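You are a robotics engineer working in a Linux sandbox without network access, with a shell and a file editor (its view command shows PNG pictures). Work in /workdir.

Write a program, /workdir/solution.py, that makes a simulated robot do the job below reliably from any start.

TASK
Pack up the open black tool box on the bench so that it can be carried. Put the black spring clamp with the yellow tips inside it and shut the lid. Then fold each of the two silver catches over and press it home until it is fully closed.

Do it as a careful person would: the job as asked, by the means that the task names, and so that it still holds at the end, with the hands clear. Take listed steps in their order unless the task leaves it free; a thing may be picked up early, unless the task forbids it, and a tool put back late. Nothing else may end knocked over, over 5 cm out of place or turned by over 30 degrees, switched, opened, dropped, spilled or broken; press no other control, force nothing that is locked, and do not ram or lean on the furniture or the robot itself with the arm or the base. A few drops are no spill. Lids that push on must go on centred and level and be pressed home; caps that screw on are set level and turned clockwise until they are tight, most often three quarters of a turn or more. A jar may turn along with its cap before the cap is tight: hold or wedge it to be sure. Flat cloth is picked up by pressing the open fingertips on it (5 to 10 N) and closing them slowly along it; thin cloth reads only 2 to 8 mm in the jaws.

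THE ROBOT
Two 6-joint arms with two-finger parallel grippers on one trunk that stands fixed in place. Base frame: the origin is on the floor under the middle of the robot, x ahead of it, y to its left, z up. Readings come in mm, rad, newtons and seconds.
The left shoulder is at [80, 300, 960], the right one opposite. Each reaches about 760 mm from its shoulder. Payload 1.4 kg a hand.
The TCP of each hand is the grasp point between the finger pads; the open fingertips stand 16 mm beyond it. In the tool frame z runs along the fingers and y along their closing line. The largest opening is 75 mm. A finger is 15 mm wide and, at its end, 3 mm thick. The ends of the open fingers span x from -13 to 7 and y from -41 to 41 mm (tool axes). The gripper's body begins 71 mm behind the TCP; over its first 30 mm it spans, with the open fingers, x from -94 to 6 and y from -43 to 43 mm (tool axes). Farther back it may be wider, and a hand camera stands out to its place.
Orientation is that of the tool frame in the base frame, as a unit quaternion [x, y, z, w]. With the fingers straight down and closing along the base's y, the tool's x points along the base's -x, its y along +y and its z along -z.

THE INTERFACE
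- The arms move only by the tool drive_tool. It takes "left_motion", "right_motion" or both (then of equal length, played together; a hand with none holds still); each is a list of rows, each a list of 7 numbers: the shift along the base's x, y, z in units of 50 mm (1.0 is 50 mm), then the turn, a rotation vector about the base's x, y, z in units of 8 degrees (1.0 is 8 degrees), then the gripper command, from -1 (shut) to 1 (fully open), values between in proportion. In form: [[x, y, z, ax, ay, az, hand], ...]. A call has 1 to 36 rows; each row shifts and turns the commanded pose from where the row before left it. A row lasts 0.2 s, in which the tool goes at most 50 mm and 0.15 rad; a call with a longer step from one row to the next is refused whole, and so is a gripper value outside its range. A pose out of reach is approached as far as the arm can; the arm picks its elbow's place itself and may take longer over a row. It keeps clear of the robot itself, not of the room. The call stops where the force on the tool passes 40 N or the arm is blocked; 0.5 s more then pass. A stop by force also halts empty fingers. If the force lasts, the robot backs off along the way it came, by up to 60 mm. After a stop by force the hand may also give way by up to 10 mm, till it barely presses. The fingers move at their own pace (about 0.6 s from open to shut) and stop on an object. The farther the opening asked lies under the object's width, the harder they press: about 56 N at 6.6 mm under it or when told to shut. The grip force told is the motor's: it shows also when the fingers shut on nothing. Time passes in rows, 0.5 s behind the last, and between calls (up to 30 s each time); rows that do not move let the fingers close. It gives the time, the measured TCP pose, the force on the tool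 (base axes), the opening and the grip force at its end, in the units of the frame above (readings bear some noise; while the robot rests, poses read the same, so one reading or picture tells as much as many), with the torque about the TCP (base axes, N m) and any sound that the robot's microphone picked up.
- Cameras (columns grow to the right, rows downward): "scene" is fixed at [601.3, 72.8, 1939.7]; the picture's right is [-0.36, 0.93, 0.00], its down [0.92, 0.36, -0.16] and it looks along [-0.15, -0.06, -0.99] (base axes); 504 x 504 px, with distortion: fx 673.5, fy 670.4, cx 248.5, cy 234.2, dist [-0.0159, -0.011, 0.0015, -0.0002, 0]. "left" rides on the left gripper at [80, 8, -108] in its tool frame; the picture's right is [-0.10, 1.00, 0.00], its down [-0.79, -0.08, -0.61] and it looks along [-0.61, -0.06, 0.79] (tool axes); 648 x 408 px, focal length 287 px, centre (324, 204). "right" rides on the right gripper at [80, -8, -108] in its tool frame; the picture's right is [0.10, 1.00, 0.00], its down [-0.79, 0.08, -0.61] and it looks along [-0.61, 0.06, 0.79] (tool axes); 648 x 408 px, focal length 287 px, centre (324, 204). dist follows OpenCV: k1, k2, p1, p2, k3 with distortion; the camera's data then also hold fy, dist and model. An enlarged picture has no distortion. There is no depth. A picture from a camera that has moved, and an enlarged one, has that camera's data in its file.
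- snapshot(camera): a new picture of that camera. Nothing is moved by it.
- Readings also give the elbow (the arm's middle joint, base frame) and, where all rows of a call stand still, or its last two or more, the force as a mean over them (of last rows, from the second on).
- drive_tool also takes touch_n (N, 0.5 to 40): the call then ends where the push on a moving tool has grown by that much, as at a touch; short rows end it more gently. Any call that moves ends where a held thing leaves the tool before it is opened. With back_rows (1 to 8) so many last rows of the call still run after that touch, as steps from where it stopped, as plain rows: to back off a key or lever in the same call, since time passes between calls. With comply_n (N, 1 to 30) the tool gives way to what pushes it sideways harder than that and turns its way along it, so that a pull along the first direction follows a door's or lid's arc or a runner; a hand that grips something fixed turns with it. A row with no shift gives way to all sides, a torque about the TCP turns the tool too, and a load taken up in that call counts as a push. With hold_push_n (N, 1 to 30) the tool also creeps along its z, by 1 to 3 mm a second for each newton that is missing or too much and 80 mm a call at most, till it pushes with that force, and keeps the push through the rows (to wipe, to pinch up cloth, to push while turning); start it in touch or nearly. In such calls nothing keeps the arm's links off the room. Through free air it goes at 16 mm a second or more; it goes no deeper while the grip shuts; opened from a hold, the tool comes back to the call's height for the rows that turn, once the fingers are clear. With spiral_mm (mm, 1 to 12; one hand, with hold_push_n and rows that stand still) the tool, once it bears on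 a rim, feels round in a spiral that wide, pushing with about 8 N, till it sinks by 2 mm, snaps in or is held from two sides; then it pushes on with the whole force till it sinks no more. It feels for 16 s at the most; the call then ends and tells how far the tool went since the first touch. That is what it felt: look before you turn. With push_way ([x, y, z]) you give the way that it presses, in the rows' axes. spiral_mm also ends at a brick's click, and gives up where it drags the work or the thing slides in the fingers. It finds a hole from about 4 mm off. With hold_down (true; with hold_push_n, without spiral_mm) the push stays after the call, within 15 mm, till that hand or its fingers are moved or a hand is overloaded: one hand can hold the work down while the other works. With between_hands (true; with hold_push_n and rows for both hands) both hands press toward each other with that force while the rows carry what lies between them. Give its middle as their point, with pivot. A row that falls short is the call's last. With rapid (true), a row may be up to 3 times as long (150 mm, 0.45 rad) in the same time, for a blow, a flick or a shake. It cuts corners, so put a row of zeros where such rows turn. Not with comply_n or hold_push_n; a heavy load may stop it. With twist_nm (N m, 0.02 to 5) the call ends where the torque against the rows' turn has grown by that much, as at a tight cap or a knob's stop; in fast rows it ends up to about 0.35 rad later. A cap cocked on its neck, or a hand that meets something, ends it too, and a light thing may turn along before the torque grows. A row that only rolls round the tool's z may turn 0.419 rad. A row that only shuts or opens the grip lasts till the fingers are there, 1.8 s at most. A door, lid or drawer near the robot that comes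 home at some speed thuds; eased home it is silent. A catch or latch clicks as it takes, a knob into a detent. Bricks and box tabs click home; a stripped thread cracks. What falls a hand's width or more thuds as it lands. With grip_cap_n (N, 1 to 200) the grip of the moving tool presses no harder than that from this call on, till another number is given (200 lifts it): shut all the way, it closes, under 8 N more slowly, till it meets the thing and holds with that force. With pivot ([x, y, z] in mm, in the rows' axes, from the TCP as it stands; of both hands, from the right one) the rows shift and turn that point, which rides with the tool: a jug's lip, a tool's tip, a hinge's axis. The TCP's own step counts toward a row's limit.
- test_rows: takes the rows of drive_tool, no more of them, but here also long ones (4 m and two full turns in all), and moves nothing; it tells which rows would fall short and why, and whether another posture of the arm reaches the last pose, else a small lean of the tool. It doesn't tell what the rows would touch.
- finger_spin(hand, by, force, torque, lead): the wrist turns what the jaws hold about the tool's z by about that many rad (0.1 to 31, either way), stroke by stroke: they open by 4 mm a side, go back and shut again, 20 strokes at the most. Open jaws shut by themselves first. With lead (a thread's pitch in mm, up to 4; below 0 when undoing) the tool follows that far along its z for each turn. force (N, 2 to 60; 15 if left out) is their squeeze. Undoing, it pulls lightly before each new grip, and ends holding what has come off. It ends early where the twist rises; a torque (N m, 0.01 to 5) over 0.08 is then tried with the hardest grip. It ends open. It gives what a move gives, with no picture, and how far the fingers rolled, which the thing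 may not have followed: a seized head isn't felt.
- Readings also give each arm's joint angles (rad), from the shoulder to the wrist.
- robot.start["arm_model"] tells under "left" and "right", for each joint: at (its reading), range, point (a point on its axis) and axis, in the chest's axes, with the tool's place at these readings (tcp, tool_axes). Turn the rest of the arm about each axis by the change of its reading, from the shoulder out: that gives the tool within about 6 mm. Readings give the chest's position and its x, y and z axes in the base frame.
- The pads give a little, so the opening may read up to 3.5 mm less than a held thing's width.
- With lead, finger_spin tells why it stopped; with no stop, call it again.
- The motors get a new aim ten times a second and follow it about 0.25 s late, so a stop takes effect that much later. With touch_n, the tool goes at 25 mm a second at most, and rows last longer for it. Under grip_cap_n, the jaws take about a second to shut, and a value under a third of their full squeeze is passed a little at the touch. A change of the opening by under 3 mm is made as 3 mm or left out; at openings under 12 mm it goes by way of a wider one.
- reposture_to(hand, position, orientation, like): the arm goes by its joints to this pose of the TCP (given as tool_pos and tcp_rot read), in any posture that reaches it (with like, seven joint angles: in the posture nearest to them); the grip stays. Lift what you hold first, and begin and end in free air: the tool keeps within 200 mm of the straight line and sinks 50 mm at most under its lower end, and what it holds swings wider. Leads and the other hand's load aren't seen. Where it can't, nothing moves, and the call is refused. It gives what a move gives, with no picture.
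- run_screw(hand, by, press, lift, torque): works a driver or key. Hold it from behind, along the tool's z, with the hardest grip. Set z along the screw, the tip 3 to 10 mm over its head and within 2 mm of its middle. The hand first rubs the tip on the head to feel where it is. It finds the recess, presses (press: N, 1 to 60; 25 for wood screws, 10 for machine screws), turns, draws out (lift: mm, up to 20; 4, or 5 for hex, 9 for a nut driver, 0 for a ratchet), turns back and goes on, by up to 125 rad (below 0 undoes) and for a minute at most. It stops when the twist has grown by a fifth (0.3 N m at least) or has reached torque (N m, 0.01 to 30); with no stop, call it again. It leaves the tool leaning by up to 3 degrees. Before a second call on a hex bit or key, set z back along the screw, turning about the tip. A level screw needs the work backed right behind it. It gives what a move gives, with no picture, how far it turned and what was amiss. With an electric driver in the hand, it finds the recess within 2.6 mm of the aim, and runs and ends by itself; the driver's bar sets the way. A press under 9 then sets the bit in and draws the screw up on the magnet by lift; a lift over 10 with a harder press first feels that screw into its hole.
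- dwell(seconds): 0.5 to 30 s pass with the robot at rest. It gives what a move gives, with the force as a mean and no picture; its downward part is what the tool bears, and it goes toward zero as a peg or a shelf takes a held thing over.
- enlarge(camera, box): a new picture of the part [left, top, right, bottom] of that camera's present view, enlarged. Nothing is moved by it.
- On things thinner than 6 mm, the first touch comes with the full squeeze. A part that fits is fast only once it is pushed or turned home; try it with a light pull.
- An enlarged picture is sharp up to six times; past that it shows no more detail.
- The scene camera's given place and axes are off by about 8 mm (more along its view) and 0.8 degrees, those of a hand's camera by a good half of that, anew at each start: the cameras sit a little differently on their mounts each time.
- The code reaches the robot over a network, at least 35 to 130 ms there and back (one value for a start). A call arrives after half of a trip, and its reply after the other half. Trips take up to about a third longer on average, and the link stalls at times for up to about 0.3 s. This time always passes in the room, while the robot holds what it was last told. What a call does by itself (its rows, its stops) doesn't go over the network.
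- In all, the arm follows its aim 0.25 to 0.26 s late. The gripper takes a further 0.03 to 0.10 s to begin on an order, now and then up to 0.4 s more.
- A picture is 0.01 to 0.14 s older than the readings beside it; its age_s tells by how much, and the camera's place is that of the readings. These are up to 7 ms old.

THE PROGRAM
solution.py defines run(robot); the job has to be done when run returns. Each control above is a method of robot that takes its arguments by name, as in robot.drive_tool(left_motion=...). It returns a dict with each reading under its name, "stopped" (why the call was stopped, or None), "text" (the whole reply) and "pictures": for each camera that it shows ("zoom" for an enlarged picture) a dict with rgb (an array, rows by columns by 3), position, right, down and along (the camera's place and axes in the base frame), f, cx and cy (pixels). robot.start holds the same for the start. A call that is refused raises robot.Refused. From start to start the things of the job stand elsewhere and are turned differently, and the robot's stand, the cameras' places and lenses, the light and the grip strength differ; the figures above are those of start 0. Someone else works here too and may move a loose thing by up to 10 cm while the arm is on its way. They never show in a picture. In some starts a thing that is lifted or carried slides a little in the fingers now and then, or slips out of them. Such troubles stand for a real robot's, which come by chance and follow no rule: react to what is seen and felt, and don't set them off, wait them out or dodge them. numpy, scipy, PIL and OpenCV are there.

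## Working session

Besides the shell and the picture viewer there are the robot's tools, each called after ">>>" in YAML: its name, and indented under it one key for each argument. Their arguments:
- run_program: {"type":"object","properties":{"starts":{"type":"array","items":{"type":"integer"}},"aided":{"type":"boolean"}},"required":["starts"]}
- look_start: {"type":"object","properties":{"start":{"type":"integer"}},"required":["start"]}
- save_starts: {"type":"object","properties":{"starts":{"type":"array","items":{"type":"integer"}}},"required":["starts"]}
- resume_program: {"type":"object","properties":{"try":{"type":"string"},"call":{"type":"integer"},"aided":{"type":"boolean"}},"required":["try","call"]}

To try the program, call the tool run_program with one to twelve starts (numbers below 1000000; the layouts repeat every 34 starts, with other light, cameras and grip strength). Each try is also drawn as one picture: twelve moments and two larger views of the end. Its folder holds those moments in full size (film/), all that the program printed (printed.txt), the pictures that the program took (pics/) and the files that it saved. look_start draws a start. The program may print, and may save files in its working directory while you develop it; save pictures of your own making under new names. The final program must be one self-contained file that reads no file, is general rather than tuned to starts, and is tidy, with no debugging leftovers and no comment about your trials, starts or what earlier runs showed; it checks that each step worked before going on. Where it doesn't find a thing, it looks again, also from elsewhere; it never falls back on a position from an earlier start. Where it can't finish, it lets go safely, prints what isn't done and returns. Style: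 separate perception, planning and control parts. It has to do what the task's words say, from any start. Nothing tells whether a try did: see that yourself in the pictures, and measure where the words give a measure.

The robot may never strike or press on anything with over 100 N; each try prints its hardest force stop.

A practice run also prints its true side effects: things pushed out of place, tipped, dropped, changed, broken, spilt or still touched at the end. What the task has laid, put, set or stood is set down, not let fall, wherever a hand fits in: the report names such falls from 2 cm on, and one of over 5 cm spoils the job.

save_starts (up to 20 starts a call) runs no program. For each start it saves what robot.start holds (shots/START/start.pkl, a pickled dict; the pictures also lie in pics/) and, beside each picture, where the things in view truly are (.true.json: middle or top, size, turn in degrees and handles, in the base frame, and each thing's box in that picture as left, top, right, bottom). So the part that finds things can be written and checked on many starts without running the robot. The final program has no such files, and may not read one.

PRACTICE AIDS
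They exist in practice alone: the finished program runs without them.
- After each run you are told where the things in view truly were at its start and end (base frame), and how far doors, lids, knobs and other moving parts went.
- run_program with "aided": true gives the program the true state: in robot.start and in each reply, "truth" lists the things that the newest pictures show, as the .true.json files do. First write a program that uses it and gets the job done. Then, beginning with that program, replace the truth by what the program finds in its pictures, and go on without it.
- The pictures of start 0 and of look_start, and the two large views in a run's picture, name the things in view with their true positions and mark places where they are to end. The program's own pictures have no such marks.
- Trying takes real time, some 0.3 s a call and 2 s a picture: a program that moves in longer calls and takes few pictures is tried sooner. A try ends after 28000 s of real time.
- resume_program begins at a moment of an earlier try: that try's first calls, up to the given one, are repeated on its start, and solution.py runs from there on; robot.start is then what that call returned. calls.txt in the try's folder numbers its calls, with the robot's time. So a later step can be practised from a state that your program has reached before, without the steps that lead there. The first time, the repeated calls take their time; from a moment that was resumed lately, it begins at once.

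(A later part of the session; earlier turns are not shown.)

```bash
cd /workdir; cat src/p4_planning.py src/p5_moves.py
```

```text
# =============================================================================== planning

JOINTS = [0, 1, 3, 4, 5, 6]
JOINT_MARGIN = np.radians(3)
TRAVEL_CLEARANCE = 30.0
CLUTTER_HEIGHT = 105.0
STIFFNESS = np.array([80e3, 80e3, 80e3, 10e3, 10e3, 10e3])  # of the joints, N mm / rad
HARDEST_PUSH = 33.0  # N


class Mishap(Exception):
    """A step has gone wrong or cannot be done as things stand."""


class Kinematics:
    """One arm: a turning base, three parallel hinges, a sideways hinge and a roll."""

    def __init__(self, start, side):
        model = start["arm_model"][side]
        chest = Pose(start["chest position"], Rotation.from_matrix(np.transpose(start["chest axes"])).as_matrix())
        base, shoulder, elbow, hinge, swivel, roll = chest.place(model["point"])[JOINTS]
        axes = unit(model["axis"])[JOINTS] @ chest.R.T
        tool = chest @ Pose(model["tcp"], Rotation.from_matrix(np.transpose(model["tool_axes"])).as_matrix())
        wrist = swivel + axes[4] * dot(roll - swivel, axes[4])
        self.base = np.r_[base[:2], shoulder[2]]
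        self.lengths = np.linalg.norm(np.diff([self.base, shoulder, elbow, hinge, wrist], axis=0), axis=1)
        self.wrist = tool.local(wrist)
        angles = self.solve(tool)
        signs = np.sign(dot(self.jacobian(angles)[3:].T, axes))
        travel = (np.array(model["range"]) - np.array(model["at"])[:, None])[JOINTS]
        self.low, self.high = np.sort(angles[:, None] + signs[:, None] * travel).T

    @staticmethod
    def plane(swing):
        """The level direction in which the arm points, and the normal of its plane."""
        out = np.cos(swing)[..., None] * X + np.sin(swing)[..., None] * Y
        return out, np.cross(Z, out)

    def solve(self, pose):
        """The joint angles of a pose; out of reach, the elbow is straight."""
        offset, upper, fore, last = self.lengths
        wrist = pose.at(self.wrist) - self.base
        swing = np.arctan2(wrist[..., 1], wrist[..., 0])
        out, normal = self.plane(swing)
        x, z = pose.R[..., 0], pose.R[..., 2]
        link = unit(z - dot(z, normal)[..., None] * normal)
        ahead, up = dot(wrist - last * link, out) - offset, (wrist - last * link)[..., 2]
        elbow = np.arccos(np.clip((ahead ** 2 + up ** 2 - upper ** 2 - fore ** 2) / (2 * upper * fore), -1, 1))
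        shoulder = np.arctan2(ahead, up) - np.arctan2(fore * np.sin(elbow), upper + fore * np.cos(elbow))
        pitch = (np.arctan2(dot(link, out), link[..., 2]) - shoulder - elbow + np.pi) % (2 * np.pi) - np.pi
        level = np.cross(normal, link)
        roll = np.arctan2(dot(np.cross(x, level), z), dot(x, level))
        return np.stack([swing, shoulder, elbow, pitch, -np.arcsin(dot(z, normal).clip(-1, 1)), roll], -1)

    def links(self, angles):
        """The places of shoulder, elbow, last hinge and wrist."""
        out, _ = self.plane(angles[..., 0])
        slopes = np.cumsum(angles[..., 1:4], -1)[..., None]
        ways = np.concatenate([out[..., None, :], np.sin(slopes) * out[..., None, :] + np.cos(slopes) * Z], -2)
        return self.base + np.cumsum(self.lengths[:, None] * ways, -2)

    def forward(self, angles):
        _, normal = self.plane(angles[..., 0])
        places = self.links(angles)
        link = unit(places[..., 3, :] - places[..., 2, :])
        swivel, roll = angles[..., 4:5], angles[..., 5:6]
        z, level = np.cos(swivel) * link - np.sin(swivel) * normal, np.cross(normal, link)
        x = np.cos(roll) * level - np.sin(roll) * np.cross(z, level)
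        axes = np.stack([x, np.cross(z, x), z], -1)
        return Pose(places[..., 3, :] - axes @ self.wrist, axes)

    def jacobian(self, angles, point=(0, 0, 0)):
        """How a point of the tool shifts (mm) and how the tool turns (rad) with each joint."""
        poses = self.forward(angles + 1e-5 * np.eye(7, 6)) @ Pose(point)
        return np.column_stack([poses[6].change_to(poses[joint]) for joint in range(6)]) / 1e-5

    def margin(self, angles):
        """How far the joints are from their limits and the elbow from being straight (rad)."""
        return np.minimum(np.minimum(angles - self.low, self.high - angles).min(-1), (angles[..., 2] - 0.23) / 2)


def hand_balls(opening):
    """The hand as balls (x, y, z, radius) in the tool frame: fingers, body, motor, wrist and camera."""
    fingers = np.pad(finger_points(opening), ((0, 0), (0, 1)))
    body = grid(np.linspace(-90, 1, 5), np.linspace(-39, 39, 4), [-73, -92], [7])
    rest = [(-44, 0, -110, 31), (-44, 0, -135, 31), (-44, 0, -170, 44), (88, 8, -120, 21)]
    return np.vstack([fingers, body, rest, grid([0, 20, 40, 60], [6], [-122], [9])])


ROUGH_HAND = np.array([(-10, 0, -20, 50), (-44, 0, -85, 70), (-44, 0, -170, 44), (88, 8, -120, 21)], float)
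NO_BALLS = np.zeros((0, 4))


def place_balls(pose, balls):
    centres = pose.place(balls[:, :3])
    return np.concatenate([centres, np.broadcast_to(balls[:, 3:], centres.shape[:-1] + (1,))], -1)


def ball_gap(balls, others):
    """The least gap between two sets of balls."""
    apart = np.linalg.norm(balls[..., :, None, :3] - others[..., None, :, :3], axis=-1)
    return (apart - balls[..., :, None, 3] - others[..., None, :, 3]).min((-1, -2), initial=1e3)


def block_distance(points, low, high):
    """Signed distance from an upright block."""
    low, high = np.array(low), np.array(high)
    excess = np.abs(points - (low + high) / 2) - (high - low) / 2
    return np.linalg.norm(np.maximum(excess, 0), axis=-1) + np.minimum(excess.max(-1), 0)


class Arm:
    """What is known of one arm. `angles` are its readings and `aim` is the posture that it has been told to take.

    The hand truly lies off its readings by `shift` and by `wrist_error` in its last joints.
    """

    def __init__(self, start, side):
        self.side, self.kinematics = side, Kinematics(start, side)
        self.shift, self.wrist_error = np.zeros(3), np.zeros(6)
        self.read(start)
        self.aim, self.grip, self.load = self.angles, FULL_OPENING, NO_BALLS
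        self.mount, self.mount_support = self.pose.inverse() @ View(start["pictures"][side]).pose, 0.0

    def read(self, reply):
        axes = Rotation.from_quat(reply[f"{self.side}_tcp_rot"]).as_matrix()
        self.angles = self.kinematics.solve(Pose(reply[f"{self.side}_tool_pos"], axes))
        self.opening, self.force = reply[f"{self.side}_grip_width"], np.array(reply[f"{self.side}_force"])
        self.is_held_back = np.linalg.norm(self.force) > 22 or np.linalg.norm(reply[f"{self.side}_wrist_torque"]) > 0.6

    @property
    def pose(self):
        return self.pose_at(self.angles)

    def pose_at(self, angles):
        return Pose(self.kinematics.forward(angles).p + self.shift, self.kinematics.forward(angles + self.wrist_error).R)

    def angles_for(self, pose):
        axes = self.kinematics.forward(self.kinematics.solve(pose) - self.wrist_error).R
        return self.kinematics.solve(Pose(pose.p - self.shift, axes))

    def margin(self, angles):
        """How far the joints are from their limits, as read and truly: a nearly straight elbow bends the wrist more."""
        true = angles + self.wrist_error
        true[..., 3] += 0.036 / np.maximum(angles[..., 2], 0.1)
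        return np.minimum(self.kinematics.margin(angles), self.kinematics.margin(true))

    def correct(self, pose):
        """Takes this as the hand's true pose at its present readings."""
        self.shift = pose.p - self.kinematics.forward(self.angles).p
        axes = self.kinematics.jacobian(self.angles)[3:, 3:]
        for _ in range(2):
            self.wrist_error[3:] += np.linalg.solve(axes.T @ axes + 0.2 * np.eye(3), axes.T @ self.pose.change_to(pose)[3:])

    def balls(self, angles, hand):
        """The arm's links, the motor that stands out from its wrist and the given balls of its hand."""
        at = np.array([0.5, 0.75, 1, 1.2, 1.4, 1.6, 1.8, 2, 2.5, 3])
        joints, (_, normal) = self.kinematics.links(angles), self.kinematics.plane(angles[..., 0])
        centres = np.clip(1 - np.abs(at[:, None] - np.arange(4)), 0, 1) @ joints + self.shift
        centres[..., -1, :] += 45 * np.cross(unit(joints[..., 3, :] - joints[..., 2, :]), normal)
        links = np.concatenate([centres, np.full(centres.shape[:-1] + (1,), 44.0)], -1)
        return np.concatenate([place_balls(self.pose_at(angles), hand), links], -2)


class Room:
    """What stands in an arm's way: the bench, the box, the clamp, the things behind the box and the robot."""

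    def __init__(self, arms, box=None):
        self.arms, self.box, self.clamp, self.litter = arms, box, None, NO_BALLS
        self.lid, self.catches, self.left_out = LID_OPEN, [CATCH_OPEN, CATCH_OPEN], ()

    def without(self, *parts):
        room = copy(self)
        room.left_out += parts
        return room

    def with_lid(self, angle):
        room = copy(self)
        room.lid = angle
        return room

    def is_in_box(self, point):
        return bool((np.abs(self.box.local(point)[:2]) < (BOX_HALF_LENGTH, BOX_HALF_WIDTH)).all())

    def distance(self, points):
        """How far points are from the nearest part of the room."""
        local = self.box.local(points)
        size = np.array([BOX_HALF_LENGTH, BOX_HALF_WIDTH, BOX_HEIGHT])
        inner = size[:2] - BOX_WALL - BOX_TAPER / 2
        cover = lid_pose(Pose(), self.lid).local(local)
        parts = {
            "bench": local[..., 2],
            "box": np.maximum(block_distance(local, size * [-1, -1, 0], size),
                              -block_distance(local, (*-inner, -1e3), (*inner, 1e3))),
            "lid": np.minimum(block_distance(cover, (-LID_HALF_LENGTH, 2, 0), (LID_HALF_LENGTH, LID_DEPTH, LID_HEIGHT)),
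                              block_distance(cover, *LID_HANDLE)),
            "clutter": np.minimum(block_distance(local, (-280, -900, 0), (600, -size[1] - 60, CLUTTER_HEIGHT)),
                                  block_distance(local, (size[0] + 20, -900, 0), (600, 0, CLUTTER_HEIGHT))),
            "trunk": block_distance(points, (-150, -400, 0), (130, 400, 930)),
        }
        for index, (place, angle) in enumerate(zip(CATCH_PLACES, self.catches)):
            plate = catch_pose(Pose(), place, angle).local(local)
            parts[f"catch {index}"] = block_distance(plate, (-CATCH_HALF_WIDTH - 2, 0, -8),
                                                     (CATCH_HALF_WIDTH + 2, CATCH_FACE + 6, CATCH_LENGTH + 4))
        if self.clamp is not None:
            parts["clamp"] = block_distance(self.clamp.local(points), (-86, -47, 0), (69, 47, 24))
        return np.min([distance for name, distance in parts.items() if name not in self.left_out], axis=0)

    def gap(self, balls):
        return (self.distance(balls[..., :3]) - balls[..., 3]).min(-1)

    def clearance(self, arm, angles, hand=None):
        """How clear of the room and of the other arm these postures are, by default with the hand as it is."""
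        if hand is None:
            hand = np.vstack([hand_balls(max(arm.opening, arm.grip)), arm.load])
        other = self.arms[arm is self.arms[0]]
        apart = ball_gap(arm.balls(angles, ROUGH_HAND), other.balls(other.angles, ROUGH_HAND))
        return np.minimum(self.gap(arm.balls(angles, hand)), apart - 10)


def tool_axes(tilts, headings, rolls):
    """Tool orientations: leaning from straight down by a tilt toward a heading, then rolled (degrees)."""
    tilt, heading, roll = grid(tilts, headings, rolls).T
    return Rotation.from_euler("ZYZ", np.c_[heading, 180 - tilt, roll], degrees=True).as_matrix()


def any_tool_axes(step):
    """Orientations all over the lower half, and a little above it, about `step` degrees apart."""
    return np.concatenate([
        tool_axes([tilt], np.linspace(0, 360, max(1, round(360 * np.sin(np.radians(tilt)) / step)), endpoint=False),
                  np.arange(0, 360, step)) for tilt in np.arange(0, 101, step)])


def between(start, end, step=0.04):
    """Joint angles at short steps from one posture to another, without the first."""
    count = int(np.abs(end - start).max() / step) + 1
    return start + (end - start) * (np.arange(1, count + 1) / count)[:, None]


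def plan_route(room, arm, goal):
    """Postures through which the arm gets to a goal posture in the clear."""
    start, kinematics = arm.angles, arm.kinematics
    ends = np.array([start, goal])
    tips, near = kinematics.forward(ends).p, room.clearance(arm, ends) - 2

    def is_free(first, last):
        angles = between(first, last)
        away = np.linalg.norm(kinematics.forward(angles).p[:, None] - tips, axis=-1)
        needed = np.maximum(near + 0.2 * np.maximum(away - 20, 0), np.minimum(near + 0.4 * away, 6))
        needed = np.minimum(TRAVEL_CLEARANCE, needed.min(1))
        return all((room.clearance(arm, angles[part::4]) > needed[part::4]).all() for part in range(min(4, len(angles))))

    if is_free(start, goal):
        return [goal]
    random = np.random.default_rng(0)
    stops = start + random.random((1500, 1)) * (goal - start)
    stops += random.normal(size=stops.shape) * random.uniform(0.05, 0.6, (len(stops), 1))
    stops = stops[arm.margin(stops) > JOINT_MARGIN]
    stops = stops[room.clearance(arm, stops) > TRAVEL_CLEARANCE]
    detour = (np.linalg.norm(stops[:, None] - ends, axis=-1)
              + np.linalg.norm(kinematics.forward(stops).p[:, None] - tips, axis=-1) / 200).sum(1)
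    after_start, before_goal = [], []
    for stop in stops[np.argsort(detour)]:
        reached, leads_on = is_free(start, stop), is_free(stop, goal)
        if reached and leads_on:
            return [stop, goal]
        if reached or leads_on:
            for other in (before_goal if reached else after_start)[:12]:
                if is_free(stop, other):
                    return [stop, other, goal] if reached else [other, stop, goal]
            (after_start if reached else before_goal).append(stop)
    raise Mishap(f"no free way for the {arm.side} arm")


def best_first(scores, count):
    """The indices of the highest finite scores."""
    order = np.argsort(-scores)[:count]
    return order[np.isfinite(scores[order])]


def ease(arm, angles):
    """A score for postures: higher away from the joints' limits, and minus infinity too near to them."""
    margin = arm.margin(angles)
    return np.where(margin > JOINT_MARGIN, np.minimum(np.degrees(margin), 10.0), -np.inf)


def straight(arm, pose, step=8.0):
    """Postures that take the hand along a straight line to a pose."""
    change = arm.pose.change_to(pose)
    count = int(np.linalg.norm(change[:3]) / step) + 1
    return arm.angles_for(arm.pose.nudged(change * np.arange(1, count + 1)[:, None] / count))


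def raised(arm, pose, height):
    """The posture above a pose, the tool leaning outward as little as the arm's reach asks."""
    _, normal = arm.kinematics.plane(arm.angles_for(pose)[0])
    leans = np.radians(np.arange(0, 50, 2))[:, None]
    angles = arm.angles_for(Pose(pose.p + height * Z + 0 * leans, turn(-leans * normal) @ pose.R))
    return angles[np.argmax(arm.margin(angles) > JOINT_MARGIN)]


def plan_lift(arm):
    """Postures that raise a hand from the bench and draw it aside."""
    rise = max(BENCH_HEIGHT + 155 - arm.pose.p[2], 0)
    aside = np.sign(arm.kinematics.base[1]) * Y
    return [raised(arm, arm.pose.shifted(rise * (0.5 * max(share - 0.25, 0) * aside - share / 6 * X)), rise * share)
            for share in (0.25, 0.5, 0.75, 1)]


def plan_retreat(room, arm):
    """Postures that take a hand out of close quarters: back along its fingers, unless another way is clearer."""
    back = -arm.pose.R[:, 2]
    best_score, best = -np.inf, [arm.angles]
    for way in (back, Z, *unit(back + 0.8 * np.vstack([np.eye(3), -np.eye(3)]))):
        postures = straight(arm, arm.pose.shifted(50 * way))
        postures = postures[np.cumprod(arm.margin(postures) > 0.02) > 0]
        if len(postures):
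            gaps = np.minimum(room.clearance(arm, postures), TRAVEL_CLEARANCE)
            score = 2 * min(gaps.min(), 10) + gaps[-1] + 30 * dot(way, back)
            if score > best_score:
                best_score, best = score, postures
    return best


def plan_look(room, arm, target, distance, way):
    """A posture from which the hand's camera sees a point over its fingers, looking about along `way`."""
    axes = any_tool_axes(10)
    sights = axes @ arm.mount.R @ unit((0, -0.25, 1))
    angles = arm.angles_for(Pose(target - distance * sights - axes @ arm.mount.p, axes))
    scores = ease(arm, angles) + 60 * dot(sights, unit(way)) - np.linalg.norm(angles - arm.angles, axis=1)
    chosen = best_first(scores, 1000)
    free = room.clearance(arm, angles[chosen], hand_balls(FULL_OPENING)) > TRAVEL_CLEARANCE + 10
    if not free.any():
        raise Mishap(f"the {arm.side} hand finds no place to look from")
    return angles[chosen[np.argmax(free)]]


# Places to grip the clamp, with the heading of the closing line and half the span of the contacts.
Grip = namedtuple("Grip", "x y heading width span opening merit")
GRIPS = (Grip(16, 0, 90, 53, 20, 75, 0), Grip(58, 0, 90, 17, 0, 42, -9),
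         Grip(25, 19.5, 90, 13, 0, 32, -7), Grip(25, -19.5, 90, 13, 0, 32, -7),
         Grip(-25, 24.5, 75, 14, 0, 40, -4), Grip(-25, -24.5, 105, 14, 0, 40, -4),
         Grip(-48, 34, 81, 21, 3, 46, -5), Grip(-48, -34, 99, 21, 3, 46, -5),
         Grip(-66, 37.5, 83, 16, 0, 42, -8), Grip(-66, -37.5, 97, 16, 0, 42, -8))
PAD_MIDDLE, TIP_HEIGHT = -2.0, 1.5
LID_SPOT = np.array([-120.0, 170.0, LID_HEIGHT])


class Grasp:
    """A way to take the clamp: down at `wide` with the fingers open, then at `snug` with them nearly shut."""

    def __init__(self, grip, wide, snug, held):
        self.grip, self.width, self.opening = grip, grip.width, grip.opening
        self.wide, self.snug, self.held = wide, snug, held

    def move(self, motion):
        self.wide, self.snug = motion @ self.wide, motion @ self.snug

    def is_reached(self, hand):
        """Whether the open fingers of a hand at this pose have the place to be gripped between them."""
        miss, closing = self.wide.change_to(hand), unit(self.wide.R[:, 1] * (1, 1, 0))
        return (abs(dot(miss[:3], closing)) < (self.opening - self.width) / 2 and miss[2] < 7
                and abs(dot(miss[:3], np.cross(Z, closing))) < 9 and np.linalg.norm(miss[3:]) < 0.2)

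    def way_in(self, arm):
        """Postures from above the clamp down to it, the last of them along the fingers."""
        back = -self.wide.R[:, 2]
        return np.array([raised(arm, self.wide.shifted(along * back), up)
                         for along, up in ((50, 30), (40, 12), (28, 0), (14, 0), (0, 0))])

    def is_open_to(self, room, arm):
        """Whether the way in lies within the arm's reach and is clear."""
        way_in = self.way_in(arm)
        return (np.isfinite(ease(arm, way_in)).all()
                and room.without("bench", "clamp").clearance(arm, way_in, hand_balls(self.opening)).min() > 5)


def hand_at_bench(axes, spot, opening):
    """Hand poses with a spot of the clamp between the pads and the lowest fingertip just above the bench,
    and how far the fingertips then reach past the spot."""
    lowest = ((finger_points(opening) - PAD_MIDDLE * X) @ axes[:, 2].T).min(0)
    along = (CLAMP_LEVEL + lowest - TIP_HEIGHT) / axes[:, 2, 2]
    return Pose(spot - PAD_MIDDLE * axes[..., 0] - along[:, None] * axes[..., 2], axes), FINGERTIP[2] - along


def grasp_options(room, arm, grip):
    """Scored grasps at one place of the clamp. A hand that closes askew turns the clamp by that much."""
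    x, y, heading, width, span, opening, merit = grip
    skews = np.arange(-45, 46, 15) if span < 10 else [0]
    skew, flip, lean, pitch = grid(skews, [0, 180], np.arange(-44, 45, 4), np.arange(-63, 64, 7)).T
    yaws = np.degrees(room.clamp.yaw) + heading - 90 + skew + flip
    axes = Rotation.from_euler("ZXY", np.c_[yaws, lean, 180 + pitch], degrees=True).as_matrix()
    spot = room.clamp.at((x, y, CLAMP_LEVEL))
    (wide, _), (snug, depth) = hand_at_bench(axes, spot, opening), hand_at_bench(axes, spot, width + 8)
    angles = arm.angles_for(wide)
    scores = (merit + 0.7 * ease(arm, angles) - (0.25 + span / 40) * np.abs(lean) - 0.12 * np.abs(skew)
              - 0.003 * pitch ** 2 + np.where(depth - span * np.abs(np.sin(np.radians(lean))) > 4, 0, -np.inf))
    chosen = best_first(scores, 800)
    hand, own, fixtures = hand_balls(opening), clamp_balls(), room.without("bench", "clamp")
    around = np.minimum(fixtures.clearance(arm, angles[chosen], hand),
                        room.without("clamp").gap(arm.balls(angles[chosen], hand[hand[:, 2] < -40])) - 2)
    chosen, around = chosen[around > 6][:150], around[around > 6][:150]
    turned = turn(np.radians(skew[chosen])[:, None] * Z)
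    clamps = Pose(spot + turned @ (room.clamp.p - spot), turned @ room.clamp.R)
    fingers = place_balls(wide[chosen], hand[hand[:, 2] > -60])
    lying, swept = place_balls(room.clamp, own), place_balls(clamps, own)
    beside = ball_gap(fingers, lying)
    scores = (scores[chosen] + np.minimum(beside, 9) + 0.4 * np.minimum(around, 20)
              + 1.5 * np.minimum(ball_gap(fingers, room.litter), 8) + np.minimum(ball_gap(swept, room.litter), 0))
    fit = (beside > 3) & (fixtures.gap(swept) > min(fixtures.gap(lying), 10) - 1)
    return [(scores[rank], Grasp(grip, wide[index], snug[index], snug[index].inverse() @ clamps[rank]))
            for rank, index in enumerate(chosen) if fit[rank]]


Lifting = namedtuple("Lifting", "cost way_out")


def plan_lifting(room, arm, pose, held, width):
    """Postures that lift the held clamp off the bench and draw it out from under whatever stands over it."""
    hand, best = np.vstack([hand_balls(width), place_balls(held, clamp_balls())]), None
    for shift in sorted(grid([0, -30, -60], [0, 30, 60, 90], [0]) @ room.box.R.T, key=np.linalg.norm):
        way_out = np.array([raised(arm, pose.shifted(share * shift), 22 + 50 * share) for share in np.linspace(0, 1, 7)])
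        gaps = room.without("bench", "clamp").clearance(arm, way_out, hand)
        cost = (max(14 - gaps.min(), 0) + 0.4 * max(TRAVEL_CLEARANCE - gaps[-1], 0)
                + 3 * np.degrees(max(JOINT_MARGIN - arm.margin(way_out).min(), 0)))
        if best is None or cost < best.cost - 0.5:
            best = Lifting(cost, way_out)
        if best.cost <= 0.5:
            break
    return best


def plan_grasp(room, arm, failed_grips):
    """The best grasp from which the clamp can also be lifted and laid in the box; a grip that has failed counts less."""
    options = [(score - 4 * failed_grips.count(grip), grasp)
               for grip in GRIPS for score, grasp in grasp_options(room, arm, grip)]
    best_score, best, tried = -np.inf, None, 0
    for score, grasp in sorted(options, key=lambda option: -option[0]):
        if score < best_score or (best and tried > 25):
            break
        if grasp.is_open_to(room, arm):
            tried += 1
            score -= 0.5 * plan_lifting(room, arm, grasp.snug, grasp.held, grasp.width).cost
            laying = score > best_score and plan_laying(room, arm, grasp.held, grasp.width)
            if laying and score - laying.cost > best_score:
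                best_score, best = score - laying.cost, grasp
    if best is None:
        raise Mishap("the clamp lies where the hand cannot take it")
    return best


Laying = namedtuple("Laying", "cost pose way_in")


def plan_laying(room, arm, held, width):
    """The hand's pose that lays the held clamp on the box's floor, and postures from over the rim down to it."""
    tilts = np.vstack([(0, 0, 0)] + [np.radians(tilt) * turn(heading * Z) @ X for tilt in (6, 13, 22)
                                     for heading in np.arange(8) * np.pi / 4])
    x, y, yaw, tilt = grid(np.arange(-110, 61, 24), [-20, 5, 30], np.arange(24) * np.pi / 12, range(len(tilts))).T
    axes = turn(tilts)[tilt.astype(int)] @ turn(yaw[:, None] * Z)
    load = place_balls(held, clamp_balls())
    lowest = np.vstack([clamp_balls()[:, :3], held.local(finger_points(width))]) @ axes[:, 2].T
    lowest[:len(load)] -= CLAMP_LEVEL
    drop = -lowest.min(0)
    hands = room.box @ Pose(np.c_[x, y, BOX_FLOOR + drop], axes) @ held.inverse()
    angles = arm.angles_for(hands)
    ends = np.abs(Pose(np.c_[x, y, 0 * x], axes).place([(-85, 47, 12), (-85, -47, 12), (69, 0, 12)])[..., :2]).max(1)
    spare = (np.array([BOX_HALF_LENGTH, BOX_HALF_WIDTH]) - BOX_TAPER - BOX_WALL - ends).min(1)
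    costs = (0.5 * (10 - ease(arm, angles)) + 0.7 * drop + 0.3 * np.maximum(28 - spare, 0)
             + 0.5 * np.linalg.norm(angles - arm.angles, axis=1))
    chosen = best_first(np.where(spare > 8, -costs, -np.inf), 400)
    hand, fixtures = np.vstack([hand_balls(min(width + 20, FULL_OPENING)), load]), room.without("bench", "clamp")
    gaps = fixtures.clearance(arm, angles[chosen], hand)
    costs = np.where(gaps > 10, costs[chosen] + 0.3 * np.maximum(28 - gaps, 0), np.inf)
    for rank in best_first(-costs, 20):
        pose = hands[chosen[rank]]
        way_in = np.array([raised(arm, pose, height) for height in np.linspace(BOX_HEIGHT + 40, 12, 8)])
        if np.isfinite(ease(arm, way_in)).all() and fixtures.clearance(arm, way_in, hand).min() > 10:
            return Laying(costs[rank], pose, way_in)
    return None


def hand_at(places, axes, point=FINGERTIP):
    """The hand's pose with a point of it, by default the fingertips, at a place."""
    return Pose(places - axes @ point, axes)


def rank_axes(arm, stages, axes, merits, point=FINGERTIP):
    """The tool axes with which a point of the shut fingers gets through stages, and their scores.

    A stage is a place for that point and the room as it is then.
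    """
    postures = [arm.angles_for(hand_at(place, axes, point)) for place, _ in stages]
    scores = merits + np.min([ease(arm, angles) for angles in postures], axis=0)
    chosen = best_first(scores, 1200)
    hand = hand_balls(0)
    gaps = np.min([room.clearance(arm, angles[chosen], hand[hand[:, 2] < -5])
                   for angles, (_, room) in zip(postures, stages)], axis=0)
    scores = np.where(gaps > 4, scores[chosen] + 0.8 * np.minimum(gaps, 14), -np.inf)
    ranks = best_first(scores, 200)
    return axes[chosen[ranks]], scores[ranks]


def give(arm, angles, force):
    """How far the soft joints give when the fingertips push with a force."""
    return arm.kinematics.jacobian(angles, FINGERTIP)[:3].T @ force / STIFFNESS


def plan_touch(arm, stages, way, force=HARDEST_PUSH):
    """The tool's axes for taking the shut fingertips through stages and pushing along `way`, the stiffer the better."""
    axes = any_tool_axes(7.5)
    axes = axes[axes[..., 2] @ way > 0.4]
    best_score, best = -np.inf, None
    for option, score in zip(*rank_axes(arm, stages, axes, 40 * axes[..., 2] @ way)):
        angles = arm.angles_for(hand_at(stages[-1][0], option))
        bent = give(arm, angles, force * way)
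        score -= 0.15 * np.linalg.norm(np.diff(arm.kinematics.forward(np.array([angles, angles + bent])).p, axis=0))
        if score > best_score and arm.margin(angles + bent) > 0:
            best_score, best = score, option
    if best is None:
        raise Mishap(f"the {arm.side} fingertips do not reach their place")
    return best


def plan_lid_push(room, arm, last, force):
    """Hand poses that come up behind the lid and push it down to an angle with the fingertips."""
    angles = np.linspace(room.lid, last, 10)
    lids = [lid_pose(room.box, angle) for angle in angles]
    places = np.array([lids[0].at(LID_SPOT + 45 * Z), *(lid.at(LID_SPOT) for lid in lids)])
    stages = [(places[0], room), *zip(places[1::3], map(room.with_lid, angles[::3]))]
    return hand_at(places, plan_touch(arm, stages, -lids[5].R[:, 2], force))


def plan_lid_rest(room, arm, first):
    """Hand poses in which the flat of the shut fingers bears the lid's rim from an angle nearly down to the box,
    and hand poses in which they slide out from under it."""
    bearing, angles = FINGERTIP - 28 * Z, np.linspace(first, 8, 10)
    down = np.array([lid_pose(room.box, angle).at((0, LID_DEPTH, 3)) - 7.5 * Z for angle in angles])
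    out = down[-1] + np.arange(6, 67, 12)[:, None] * (room.box.R @ (0, 1, -0.15))
    stages = [*zip(down[::3], map(room.with_lid, angles[::3] + 4)), (out[-1], room.with_lid(0))]
    axes = room.box.R @ tool_axes(np.arange(60, 86, 5), np.arange(-135, -44, 7.5), [-90, 90])
    options, _ = rank_axes(arm, stages, axes, 40 * axes[..., 2] @ room.box.R @ unit((0, -1, -0.25)), bearing)
    if not len(options):
        raise Mishap("the lid is out of reach")
    return hand_at(down, options[0], bearing), hand_at(out, options[0], bearing)


def fold_path(room, index):
    """Places of the fingertips that go in under a catch and swing it up against the lid."""
    turns, radii = np.array([(-25, 105), (-35, 78), *((angle, 54) for angle in (-48, -30)),
                             *((angle, 50) for angle in range(-12, 73, 12))], float).T
    return room.box.place(np.c_[np.full(len(turns), CATCH_PLACES[index]), radii * np.cos(np.radians(turns)),
                                radii * np.sin(np.radians(turns))] + (0, *CATCH_HINGE))
```

```bash
cd /workdir; cat src/p6_control.py src/p7_task.py
```

```text
# ================================================================================ control

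FRICTION_LAG = np.array([0.0037, 0.011, 0.006, 0.006, 0.007, 0.0065])  # rad
ROWS_PER_CALL = 36
MOST_PUSH_STEPS = 28
PUSH_STEP = 2.5  # N
HAND_BEND = 0.8  # mm / N


def paced(paths, speed, rest):
    """Cuts the arms' equally long paths into rows of at most `speed` mm that start and end gently."""
    sizes = []
    for arm, path in paths.items():
        poses = arm.kinematics.forward(path)
        turns = turn_vector(poses.R[1:] @ np.swapaxes(poses.R[:-1], 1, 2))
        sizes += [np.linalg.norm(np.diff(poses.p, axis=0), axis=1), 300 * np.linalg.norm(turns, axis=1)]
    ends = np.r_[0, np.cumsum(np.max(sizes, axis=0) + 1e-6)]
    time = np.r_[np.linspace(0, 1, int(1.5 * ends[-1] / speed) + 2), np.ones(rest)]
    marks = ends[-1] * time ** 2 * (3 - 2 * time)
    return {arm: np.column_stack([np.interp(marks, ends, joint) for joint in path.T]) for arm, path in paths.items()}


def rows_for(arm, aims):
    """The rows of drive_tool that lead from the first of these aims through the others."""
    poses = arm.kinematics.forward(aims)
    turns = np.degrees(turn_vector(poses.R[1:] @ np.swapaxes(poses.R[:-1], 1, 2)))
    grip = np.full(len(turns), 2 * arm.grip / FULL_OPENING - 1)
    return np.column_stack([np.diff(poses.p, axis=0) / 50, turns / 8, grip]).tolist()


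def is_strained(arm, aim):
    """Whether an arm pushes with all the force allowed, or an aim lies farther off than it can steadily bear."""
    aimed, reached = arm.kinematics.forward(np.array([aim, arm.angles])).p
    return np.linalg.norm(arm.force) > HARDEST_PUSH or np.linalg.norm(aimed - reached) > 98


class Rig:
    """Moves the arms, and counts the clicks that it hears."""

    def __init__(self, robot, room):
        self.robot, self.room, self.clicks = robot, room, 0

    def play(self, steps):
        """Takes the arms' aims through equally long lists of joint angles, one row for each step."""
        for first in range(0, len(next(iter(steps.values()))) - 1, ROWS_PER_CALL):
            aims = {arm: path[first:first + ROWS_PER_CALL + 1] for arm, path in steps.items()}
            try:
                reply = self.robot.drive_tool(**{f"{arm.side}_motion": rows_for(arm, aims[arm]) for arm in aims})
            except self.robot.Refused as refusal:
                raise Mishap(f"a move was refused ({refusal})") from refusal
            self.clicks += reply["text"].count("click")
            for arm in self.room.arms:
                arm.read(reply)
                arm.aim = arm.angles if reply["stopped"] else aims.get(arm, [arm.aim])[-1]
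            if reply["stopped"]:
                raise Mishap(f"a move was cut short ({reply['stopped']})")

    def drive(self, ways, speed, rest=0):
        """Takes the arms' aims gently through equally long lists of joint angles; `rest` still rows follow."""
        paths = {arm: np.vstack([np.linspace(arm.aim, way[0], 10), *way[1:]]) for arm, way in ways.items()}
        self.play(paced(paths, speed, rest))

    def set_grip(self, arm, opening):
        arm.grip = float(opening)
        self.drive({arm: [arm.aim]}, 10, rest=2)

    def follow(self, arm, postures, speed, touching=False):
        """Goes through postures, aiming beyond each by what friction holds the joints back.

        What else a free arm ends off its aim, but for a little scatter, is sag, which the next moves make up for.
        """
        path = [arm.angles]
        for posture in postures:
            path += list(between(path[-1], posture))
        heading = np.clip(np.diff(path, axis=0) / 0.0007, -1, 1)
        self.drive({arm: path[1:] + FRICTION_LAG * heading}, speed)
        if not touching and not arm.is_held_back:
            lag = np.where(np.abs(heading[-1]) == 1, heading[-1], (arm.aim - arm.angles) / FRICTION_LAG)
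            sag = arm.angles + FRICTION_LAG * lag.clip(-1, 1) - arm.aim
            size = np.linalg.norm(arm.kinematics.jacobian(arm.angles)[:3] @ sag)
            arm.aim = arm.aim + (1 - 4 / max(size, 8)) * sag

    def settle(self, arm, goal, tolerance=2.5):
        """Brings the hand right to a posture that it is near."""
        for _ in range(2):
            shifts = arm.kinematics.jacobian(arm.angles)[:3] * (goal - arm.angles)
            if np.linalg.norm(shifts.sum(1)) < tolerance:
                break
            self.follow(arm, [np.where(np.linalg.norm(shifts, axis=0) > tolerance / 2, goal, arm.angles)], 10)

    def travel(self, arm, goal):
        """Goes to a posture along a free route."""
        for stop in plan_route(self.room, arm, goal):
            self.follow(arm, [stop], 25 if len(arm.load) else 40)

    def lower(self, arm, pose):
        """Sinks to a pose, and on past it till what the hand holds rests on something."""
        for depth in (7, 14, 21):
            goal = pose.shifted(-depth * Z)
            self.follow(arm, straight(arm, goal), 5, touching=True)
            if arm.pose.p[2] - goal.p[2] > 3.5:
                return

    def press(self, ways):
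        """Pushes with the arms' fingertips along their ways until something clicks, and lets up again."""
        aims = {arm: [arm.aim] for arm in ways}
        with suppress(Mishap):
            if self.lean(ways):
                self.shove(ways)
        self.drive(aims, 12)

    def lean(self, ways):
        """Pushes evenly and ever harder; tells whether the arms bear all that they can and no click has come.

        The joints are aimed off by as much as the push makes them give, and the fingertips are kept from sliding.
        """
        def tip(arm):
            return arm.kinematics.forward(arm.angles) @ Pose(FINGERTIP)

        clicks, tips = self.clicks, {arm: tip(arm) for arm in ways}
        for _ in range(MOST_PUSH_STEPS):
            pushes = {arm: max(-dot(arm.force, way), 0) for arm, way in ways.items()}
            errors = {arm: tip(arm).change_to(tips[arm]) for arm in ways}
            if self.clicks > clicks or any(-dot(errors[arm][:3], way) > 40 + pushes[arm] for arm, way in ways.items()):
                break
            aims = {}
            for arm, way in ways.items():
                more = np.clip(min(pushes.values()) + PUSH_STEP + 1 - pushes[arm], 0, PUSH_STEP)
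                slide = np.r_[0.6 * (errors[arm][:3] - way * dot(errors[arm][:3], way)), 0.3 * errors[arm][3:]]
                back = np.linalg.solve(arm.kinematics.jacobian(arm.angles, FINGERTIP), slide)
                aims[arm] = arm.aim + give(arm, arm.angles, more * way) + back
            if any(is_strained(arm, aim) for arm, aim in aims.items()):
                return True
            self.drive({arm: [aim] for arm, aim in aims.items()}, 10, rest=2)
        return False

    def shove(self, ways):
        """Raises the push that the arms lean with to the hardest allowed, for a moment.

        A slanting hand bends the way it slants, and is drawn back by as much.
        """
        push = np.mean([-dot(arm.force, way) for arm, way in ways.items()])
        more = np.clip(HARDEST_PUSH - push, 0, 1.3 * max(push, 0))
        shares, steps = np.array([0, 1, 2, 3, 3, 2, 1, 0, -1])[:, None] / 3, {}
        for arm, way in ways.items():
            slant = arm.pose.R[:, 2] - way * dot(arm.pose.R[:, 2], way)
            back = np.linalg.solve(arm.kinematics.jacobian(arm.angles), np.r_[-HAND_BEND * more * slant, 0, 0, 0])
            steps[arm] = arm.aim + shares * ((arm.aim - arm.angles) * more / max(push, 1) + back)
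        self.play(steps)




# =================================================================================== task

# Where each hand looks at the box from: the point looked at, the distance and the way, in the box frame.
LOOKOUTS = {"left": (((0, 100, 80), 450, (0.3, -1, -0.6)), ((0, 100, 80), 430, (0.7, -0.7, -0.9))),
            "right": (((-60, -80, 130), 430, (1, 0.3, -0.7)), ((-60, -60, 130), 430, (0.7, 0.7, -0.8)))}
SEARCH_PLACES = ((-110, 190, 0), (110, 190, 0), (0, 0, 0), (-260, 60, 0), (260, 60, 0))
LID_ANGLES = (0.0, 4.0, 8.0, 15.0, 25.0, 35.0, 45.0, 55.0, 70.0, 85.0, LID_OPEN)
LID_TIPPED, LID_CAUGHT = 54.0, 48.0  # the lid is pushed to the first angle and sinks onto the fingers at the second
CATCH_SPOT, BRACE_SPOT = (CATCH_HINGE[0] + 15, 143.0), (LID_HINGE[1], 150.0)
STAND_OFF = 12.0
TRIES = 3


class Packer:
    """The steps of the job. Each tells whether it is known to be done, and is repeated until it is."""

    def __init__(self, robot):
        self.left, self.right = Arm(robot.start, "left"), Arm(robot.start, "right")
        self.room = Room((self.left, self.right))
        self.eyes, self.rig = Eyes(robot, self.room), Rig(robot, self.room)
        self.grasp, self.failed_grips, self.lid_is_home = None, [], False

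    def persist(self, step, rounds):
        """Repeats a step until it is done; gives None then, or else what stood in the way."""
        trouble = "it did not take"
        for _ in range(rounds):
            try:
                if step():
                    return None
            except Mishap as mishap:
                trouble = str(mishap)
                with suppress(Mishap):
                    self.draw_back()
        return trouble

    def draw_back(self):
        """Draws the hands back from what they are at work on."""
        if self.left.opening < 5:
            self.left.load = NO_BALLS
        for arm in self.room.arms if self.room.box else ():
            if self.room.clearance(arm, arm.angles) < TRAVEL_CLEARANCE:
                self.rig.follow(arm, plan_retreat(self.room, arm), 12, touching=True)

    def go_to_lookout(self, arm, number=0):
        target, distance, way = LOOKOUTS[arm.side][number]
        self.rig.travel(arm, plan_look(self.room, arm, self.room.box.at(target), distance, self.room.box.R @ way))

    def take_bearings(self, arm, lids=()):
        """Brings a hand to where it sees the whole box, and sets it right by what it sees."""
        for number in range(len(LOOKOUTS[arm.side])):
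            self.go_to_lookout(arm, number)
            if self.eyes.sight_box(arm, 15, self.eyes.watch_box(lids)):
                return
        raise Mishap(f"the {arm.side} hand's camera does not find the box")

    def survey(self):
        """Lifts the hands off the bench and finds the box."""
        found = self.eyes.find_box()
        for arm in self.room.arms:
            self.rig.follow(arm, plan_lift(arm), 25)
        return found

    # ------------------------------------------------------------------------------ the clamp

    def stow_clamp(self):
        if not len(self.left.load):
            self.find_clamp()
            if self.room.is_in_box(self.room.clamp.p):
                self.room.clamp = None
                return True
            self.take_clamp()
        self.lay_clamp()
        return False

    def find_clamp(self):
        """Looks for the clamp from above, then with the hand's camera from one place after another."""
        arm, room = self.left, self.room
        self.take_bearings(arm)
        if self.eyes.find_clamp() or self.eyes.find_clamp(arm):
            return
        for place in SEARCH_PLACES:
            with suppress(Mishap):
                self.rig.travel(arm, plan_look(room, arm, room.box.at(place), 340, -Z))
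                if self.eyes.find_clamp(arm):
                    return
        raise Mishap("the clamp is not to be seen")

    def look_at_clamp(self):
        """Lets the grasp follow the clamp as the hand sees it now; tells by how much, or None if it is not seen."""
        before = self.room.clamp
        if not self.eyes.sight_clamp(self.left):
            return None
        self.grasp.move(self.room.clamp @ before.inverse())
        return before.distance_to(self.room.clamp, 80)

    def reach_for_clamp(self):
        """Brings the open fingers down around the clamp, and begins anew whenever it is seen to lie otherwise."""
        arm, rig = self.left, self.rig
        for _ in range(2 * TRIES):
            self.grasp = plan_grasp(self.room, arm, self.failed_grips)
            rig.set_grip(arm, self.grasp.opening)
            rig.travel(arm, self.grasp.way_in(arm)[0])
            if self.home_in():
                return
            if arm.pose.p[2] < BENCH_HEIGHT + 65:
                rig.follow(arm, [raised(arm, arm.pose @ Pose(-20 * Z), 30)], 12)
        raise Mishap("the fingers do not get around the clamp")

    def home_in(self):
        """Sinks toward the clamp from one look to the next; tells whether the fingers have got around it."""
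        arm, rig, grasp = self.left, self.rig, self.grasp
        for look in range(2 * TRIES):
            shift = self.look_at_clamp()
            if shift is None:
                raise Mishap("the clamp is no longer where it was")
            if shift > 22 or shift > 10 and not grasp.is_open_to(self.room, arm):
                break
            way_in = grasp.way_in(arm)
            if look == 0 or shift > 10:
                rig.follow(arm, way_in[1:3], 12)
                continue
            rig.follow(arm, way_in[3:], 8, touching=True)
            if self.look_at_clamp() is None or grasp.is_reached(arm.pose):
                return True
            rig.follow(arm, way_in[3:1:-1], 10)
        return False

    def take_clamp(self):
        """Grips the clamp, the fingertips skimming the bench as they close, and lifts it a little."""
        if self.grasp:
            self.failed_grips.append(self.grasp.grip)
        self.reach_for_clamp()
        arm, rig, grasp = self.left, self.rig, self.grasp
        way_in = grasp.way_in(arm)
        rig.follow(arm, straight(arm, grasp.snug.shifted(-4 * Z)), 5, touching=True)
        rig.set_grip(arm, grasp.width + 8)
        rig.set_grip(arm, 0)
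        if not grasp.width - 9 < arm.opening < grasp.width + 7:
            rig.set_grip(arm, grasp.opening)
            rig.follow(arm, way_in[::-1], 12)
            raise Mishap("the fingers did not close on the clamp as planned")
        self.room.clamp, arm.load = None, place_balls(grasp.held, clamp_balls())
        rig.follow(arm, plan_lifting(self.room, arm, arm.pose, grasp.held, grasp.width).way_out, 10)

    def check_hold(self):
        """Sees how the clamp sits in the hand; tells by how much it has slid."""
        arm, grasp, before = self.left, self.grasp, self.grasp.held
        if arm.opening < 5:
            raise Mishap("the clamp slipped out of the fingers")
        grasp.held = self.eyes.held_pose(arm, before) or before
        arm.load = place_balls(grasp.held, clamp_balls())
        return before.distance_to(grasp.held, 80)

    def lay_clamp(self):
        """Carries the clamp over the box and lays it on the floor, or puts it back if it is held too badly."""
        self.check_hold()
        for _ in range(TRIES):
            laying = plan_laying(self.room, self.left, self.grasp.held, self.grasp.width)
            if laying is None:
                return self.put_clamp_back()
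            self.rig.travel(self.left, laying.way_in[0])
            box = self.room.box
            self.eyes.watch_box()
            if self.check_hold() < 12 and self.room.box is box:
                return self.set_clamp_down(laying.pose, laying.way_in)
        raise Mishap("the clamp keeps sliding in the fingers")

    def put_clamp_back(self):
        arm, pose = self.left, self.grasp.snug
        balls = place_balls(pose, arm.load)
        pose = pose.shifted(max(0, BENCH_HEIGHT + CLAMP_LEVEL - balls[:, 2].min()) * Z)
        way_in = np.array([raised(arm, pose @ Pose(-back * Z), 0) for back in (45, 30, 15)])
        self.rig.travel(arm, way_in[0])
        self.set_clamp_down(pose, way_in)

    def set_clamp_down(self, pose, way_in):
        arm, rig = self.left, self.rig
        rig.follow(arm, way_in[1:], 15)
        rig.lower(arm, pose)
        rig.set_grip(arm, min(arm.opening + 22, FULL_OPENING))
        arm.load = NO_BALLS
        rig.follow(arm, way_in[::-1], 15)

    # ------------------------------------------------------------------ the lid and the catches

    def shut_lid(self):
        self.take_bearings(self.left, LID_ANGLES)
        if self.room.lid == 0 and self.lid_is_home:
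            return True
        clicks = self.rig.clicks
        self.take_bearings(self.right)
        if self.room.lid > LID_TIPPED + 10:
            self.lower_lid()
            self.lid_is_home = self.rig.clicks > clicks
        else:
            self.push_lid(0.0, HARDEST_PUSH)
            self.press({self.right: -Z})
            self.lid_is_home = True
        self.go_to_lookout(self.right)
        return False

    def lower_lid(self):
        """The right hand tips the lid over onto the left fingers, which let it down on the box."""
        arm, rig = self.left, self.rig
        down, out = map(arm.angles_for, plan_lid_rest(self.room, arm, LID_CAUGHT))
        rig.set_grip(arm, 0)
        rig.travel(arm, down[0])
        self.push_lid(LID_TIPPED, 5)
        self.room.lid = LID_CAUGHT
        rig.follow(arm, down[1:], 18, touching=True)
        rig.follow(arm, out, 8, touching=True)
        self.room.lid = 0.0

    def push_lid(self, angle, force):
        arm, rig = self.right, self.rig
        postures = arm.angles_for(plan_lid_push(self.room, arm, angle, force))
        rig.set_grip(arm, 0)
        rig.travel(arm, postures[0])
        rig.follow(arm, postures[1:], 14, touching=True)
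        self.room.lid = angle

    def stand_off(self, arm, spot, way, axes):
        pose = hand_at(spot - STAND_OFF * way, axes)
        self.rig.follow(arm, straight(arm, pose), 10)
        self.rig.settle(arm, arm.angles_for(pose))

    def press(self, ways):
        """Presses from where the fingertips stand, and backs away."""
        ends = {arm: arm.pose.shifted(-2.5 * STAND_OFF * way) for arm, way in ways.items()}
        self.rig.press(ways)
        for arm, end in ends.items():
            self.rig.follow(arm, straight(arm, end), 15)

    def back_box(self, spot, way):
        """Brings the right fingertips to stand off a spot of the box's back."""
        arm, start = self.right, spot - 3.5 * STAND_OFF * way
        axes = plan_touch(arm, [(start, self.room), (spot, self.room)], way)
        self.rig.set_grip(arm, 0)
        self.rig.travel(arm, arm.angles_for(hand_at(start, axes)))
        self.stand_off(arm, spot, way, axes)

    def close_catch(self, index):
        """Folds a catch over with the left hand and presses it home, while the right hand backs the box."""
        arm, rig, room = self.left, self.rig, self.room
        self.take_bearings(arm)
        place, inward, clicks = CATCH_PLACES[index], -room.box.R[:, 1], rig.clicks
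        spot, path = room.box.at((place, *CATCH_SPOT)), fold_path(room, index)
        folding = room.without(f"catch {index}")
        axes = plan_touch(arm, [(tip, room) for tip in path[:3]] + [(tip, folding) for tip in (*path[3::2], spot)], inward)
        rig.set_grip(arm, 0)
        rig.travel(arm, arm.angles_for(hand_at(path[0], axes)))
        self.eyes.sight_box(arm, 5)
        rig.follow(arm, arm.angles_for(hand_at(path[:3], axes)), 10)
        rig.follow(arm, arm.angles_for(hand_at(path[3:], axes)), 10, touching=True)
        self.stand_off(arm, spot, inward, axes)
        if rig.clicks == clicks:
            self.back_box(room.box.at((place, *BRACE_SPOT)), -inward)
            self.press({arm: inward, self.right: -inward})
        if rig.clicks > clicks:
            room.catches[index] = 0.0
        return rig.clicks > clicks

    def stand_clear(self):
        """Sets down what is still held, and takes both hands away from the box."""
        if len(self.left.load):
            self.put_clamp_back()
        for arm in self.room.arms if self.room.box else ():
            self.go_to_lookout(arm)
        return True


def run(robot):
    packer = Packer(robot)
    stages = [[("finding the tool box", packer.survey, TRIES)],
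              [("putting the clamp in the box", packer.stow_clamp, 4 * TRIES)],
              [("shutting the lid", packer.shut_lid, 2 * TRIES)],
              [("closing the near catch", partial(packer.close_catch, 0), TRIES),
               ("closing the far catch", partial(packer.close_catch, 1), TRIES)]]
    troubles = {}
    for stage in stages:
        is_stuck = any(troubles.values())
        for name, step, rounds in stage:
            troubles[name] = "a step before it is not done" if is_stuck else packer.persist(step, rounds)
    troubles["taking the hands away"] = packer.persist(packer.stand_clear, TRIES)
    for name, trouble in troubles.items():
        if trouble:
            print(f"Not done: {name} ({trouble}).")
```

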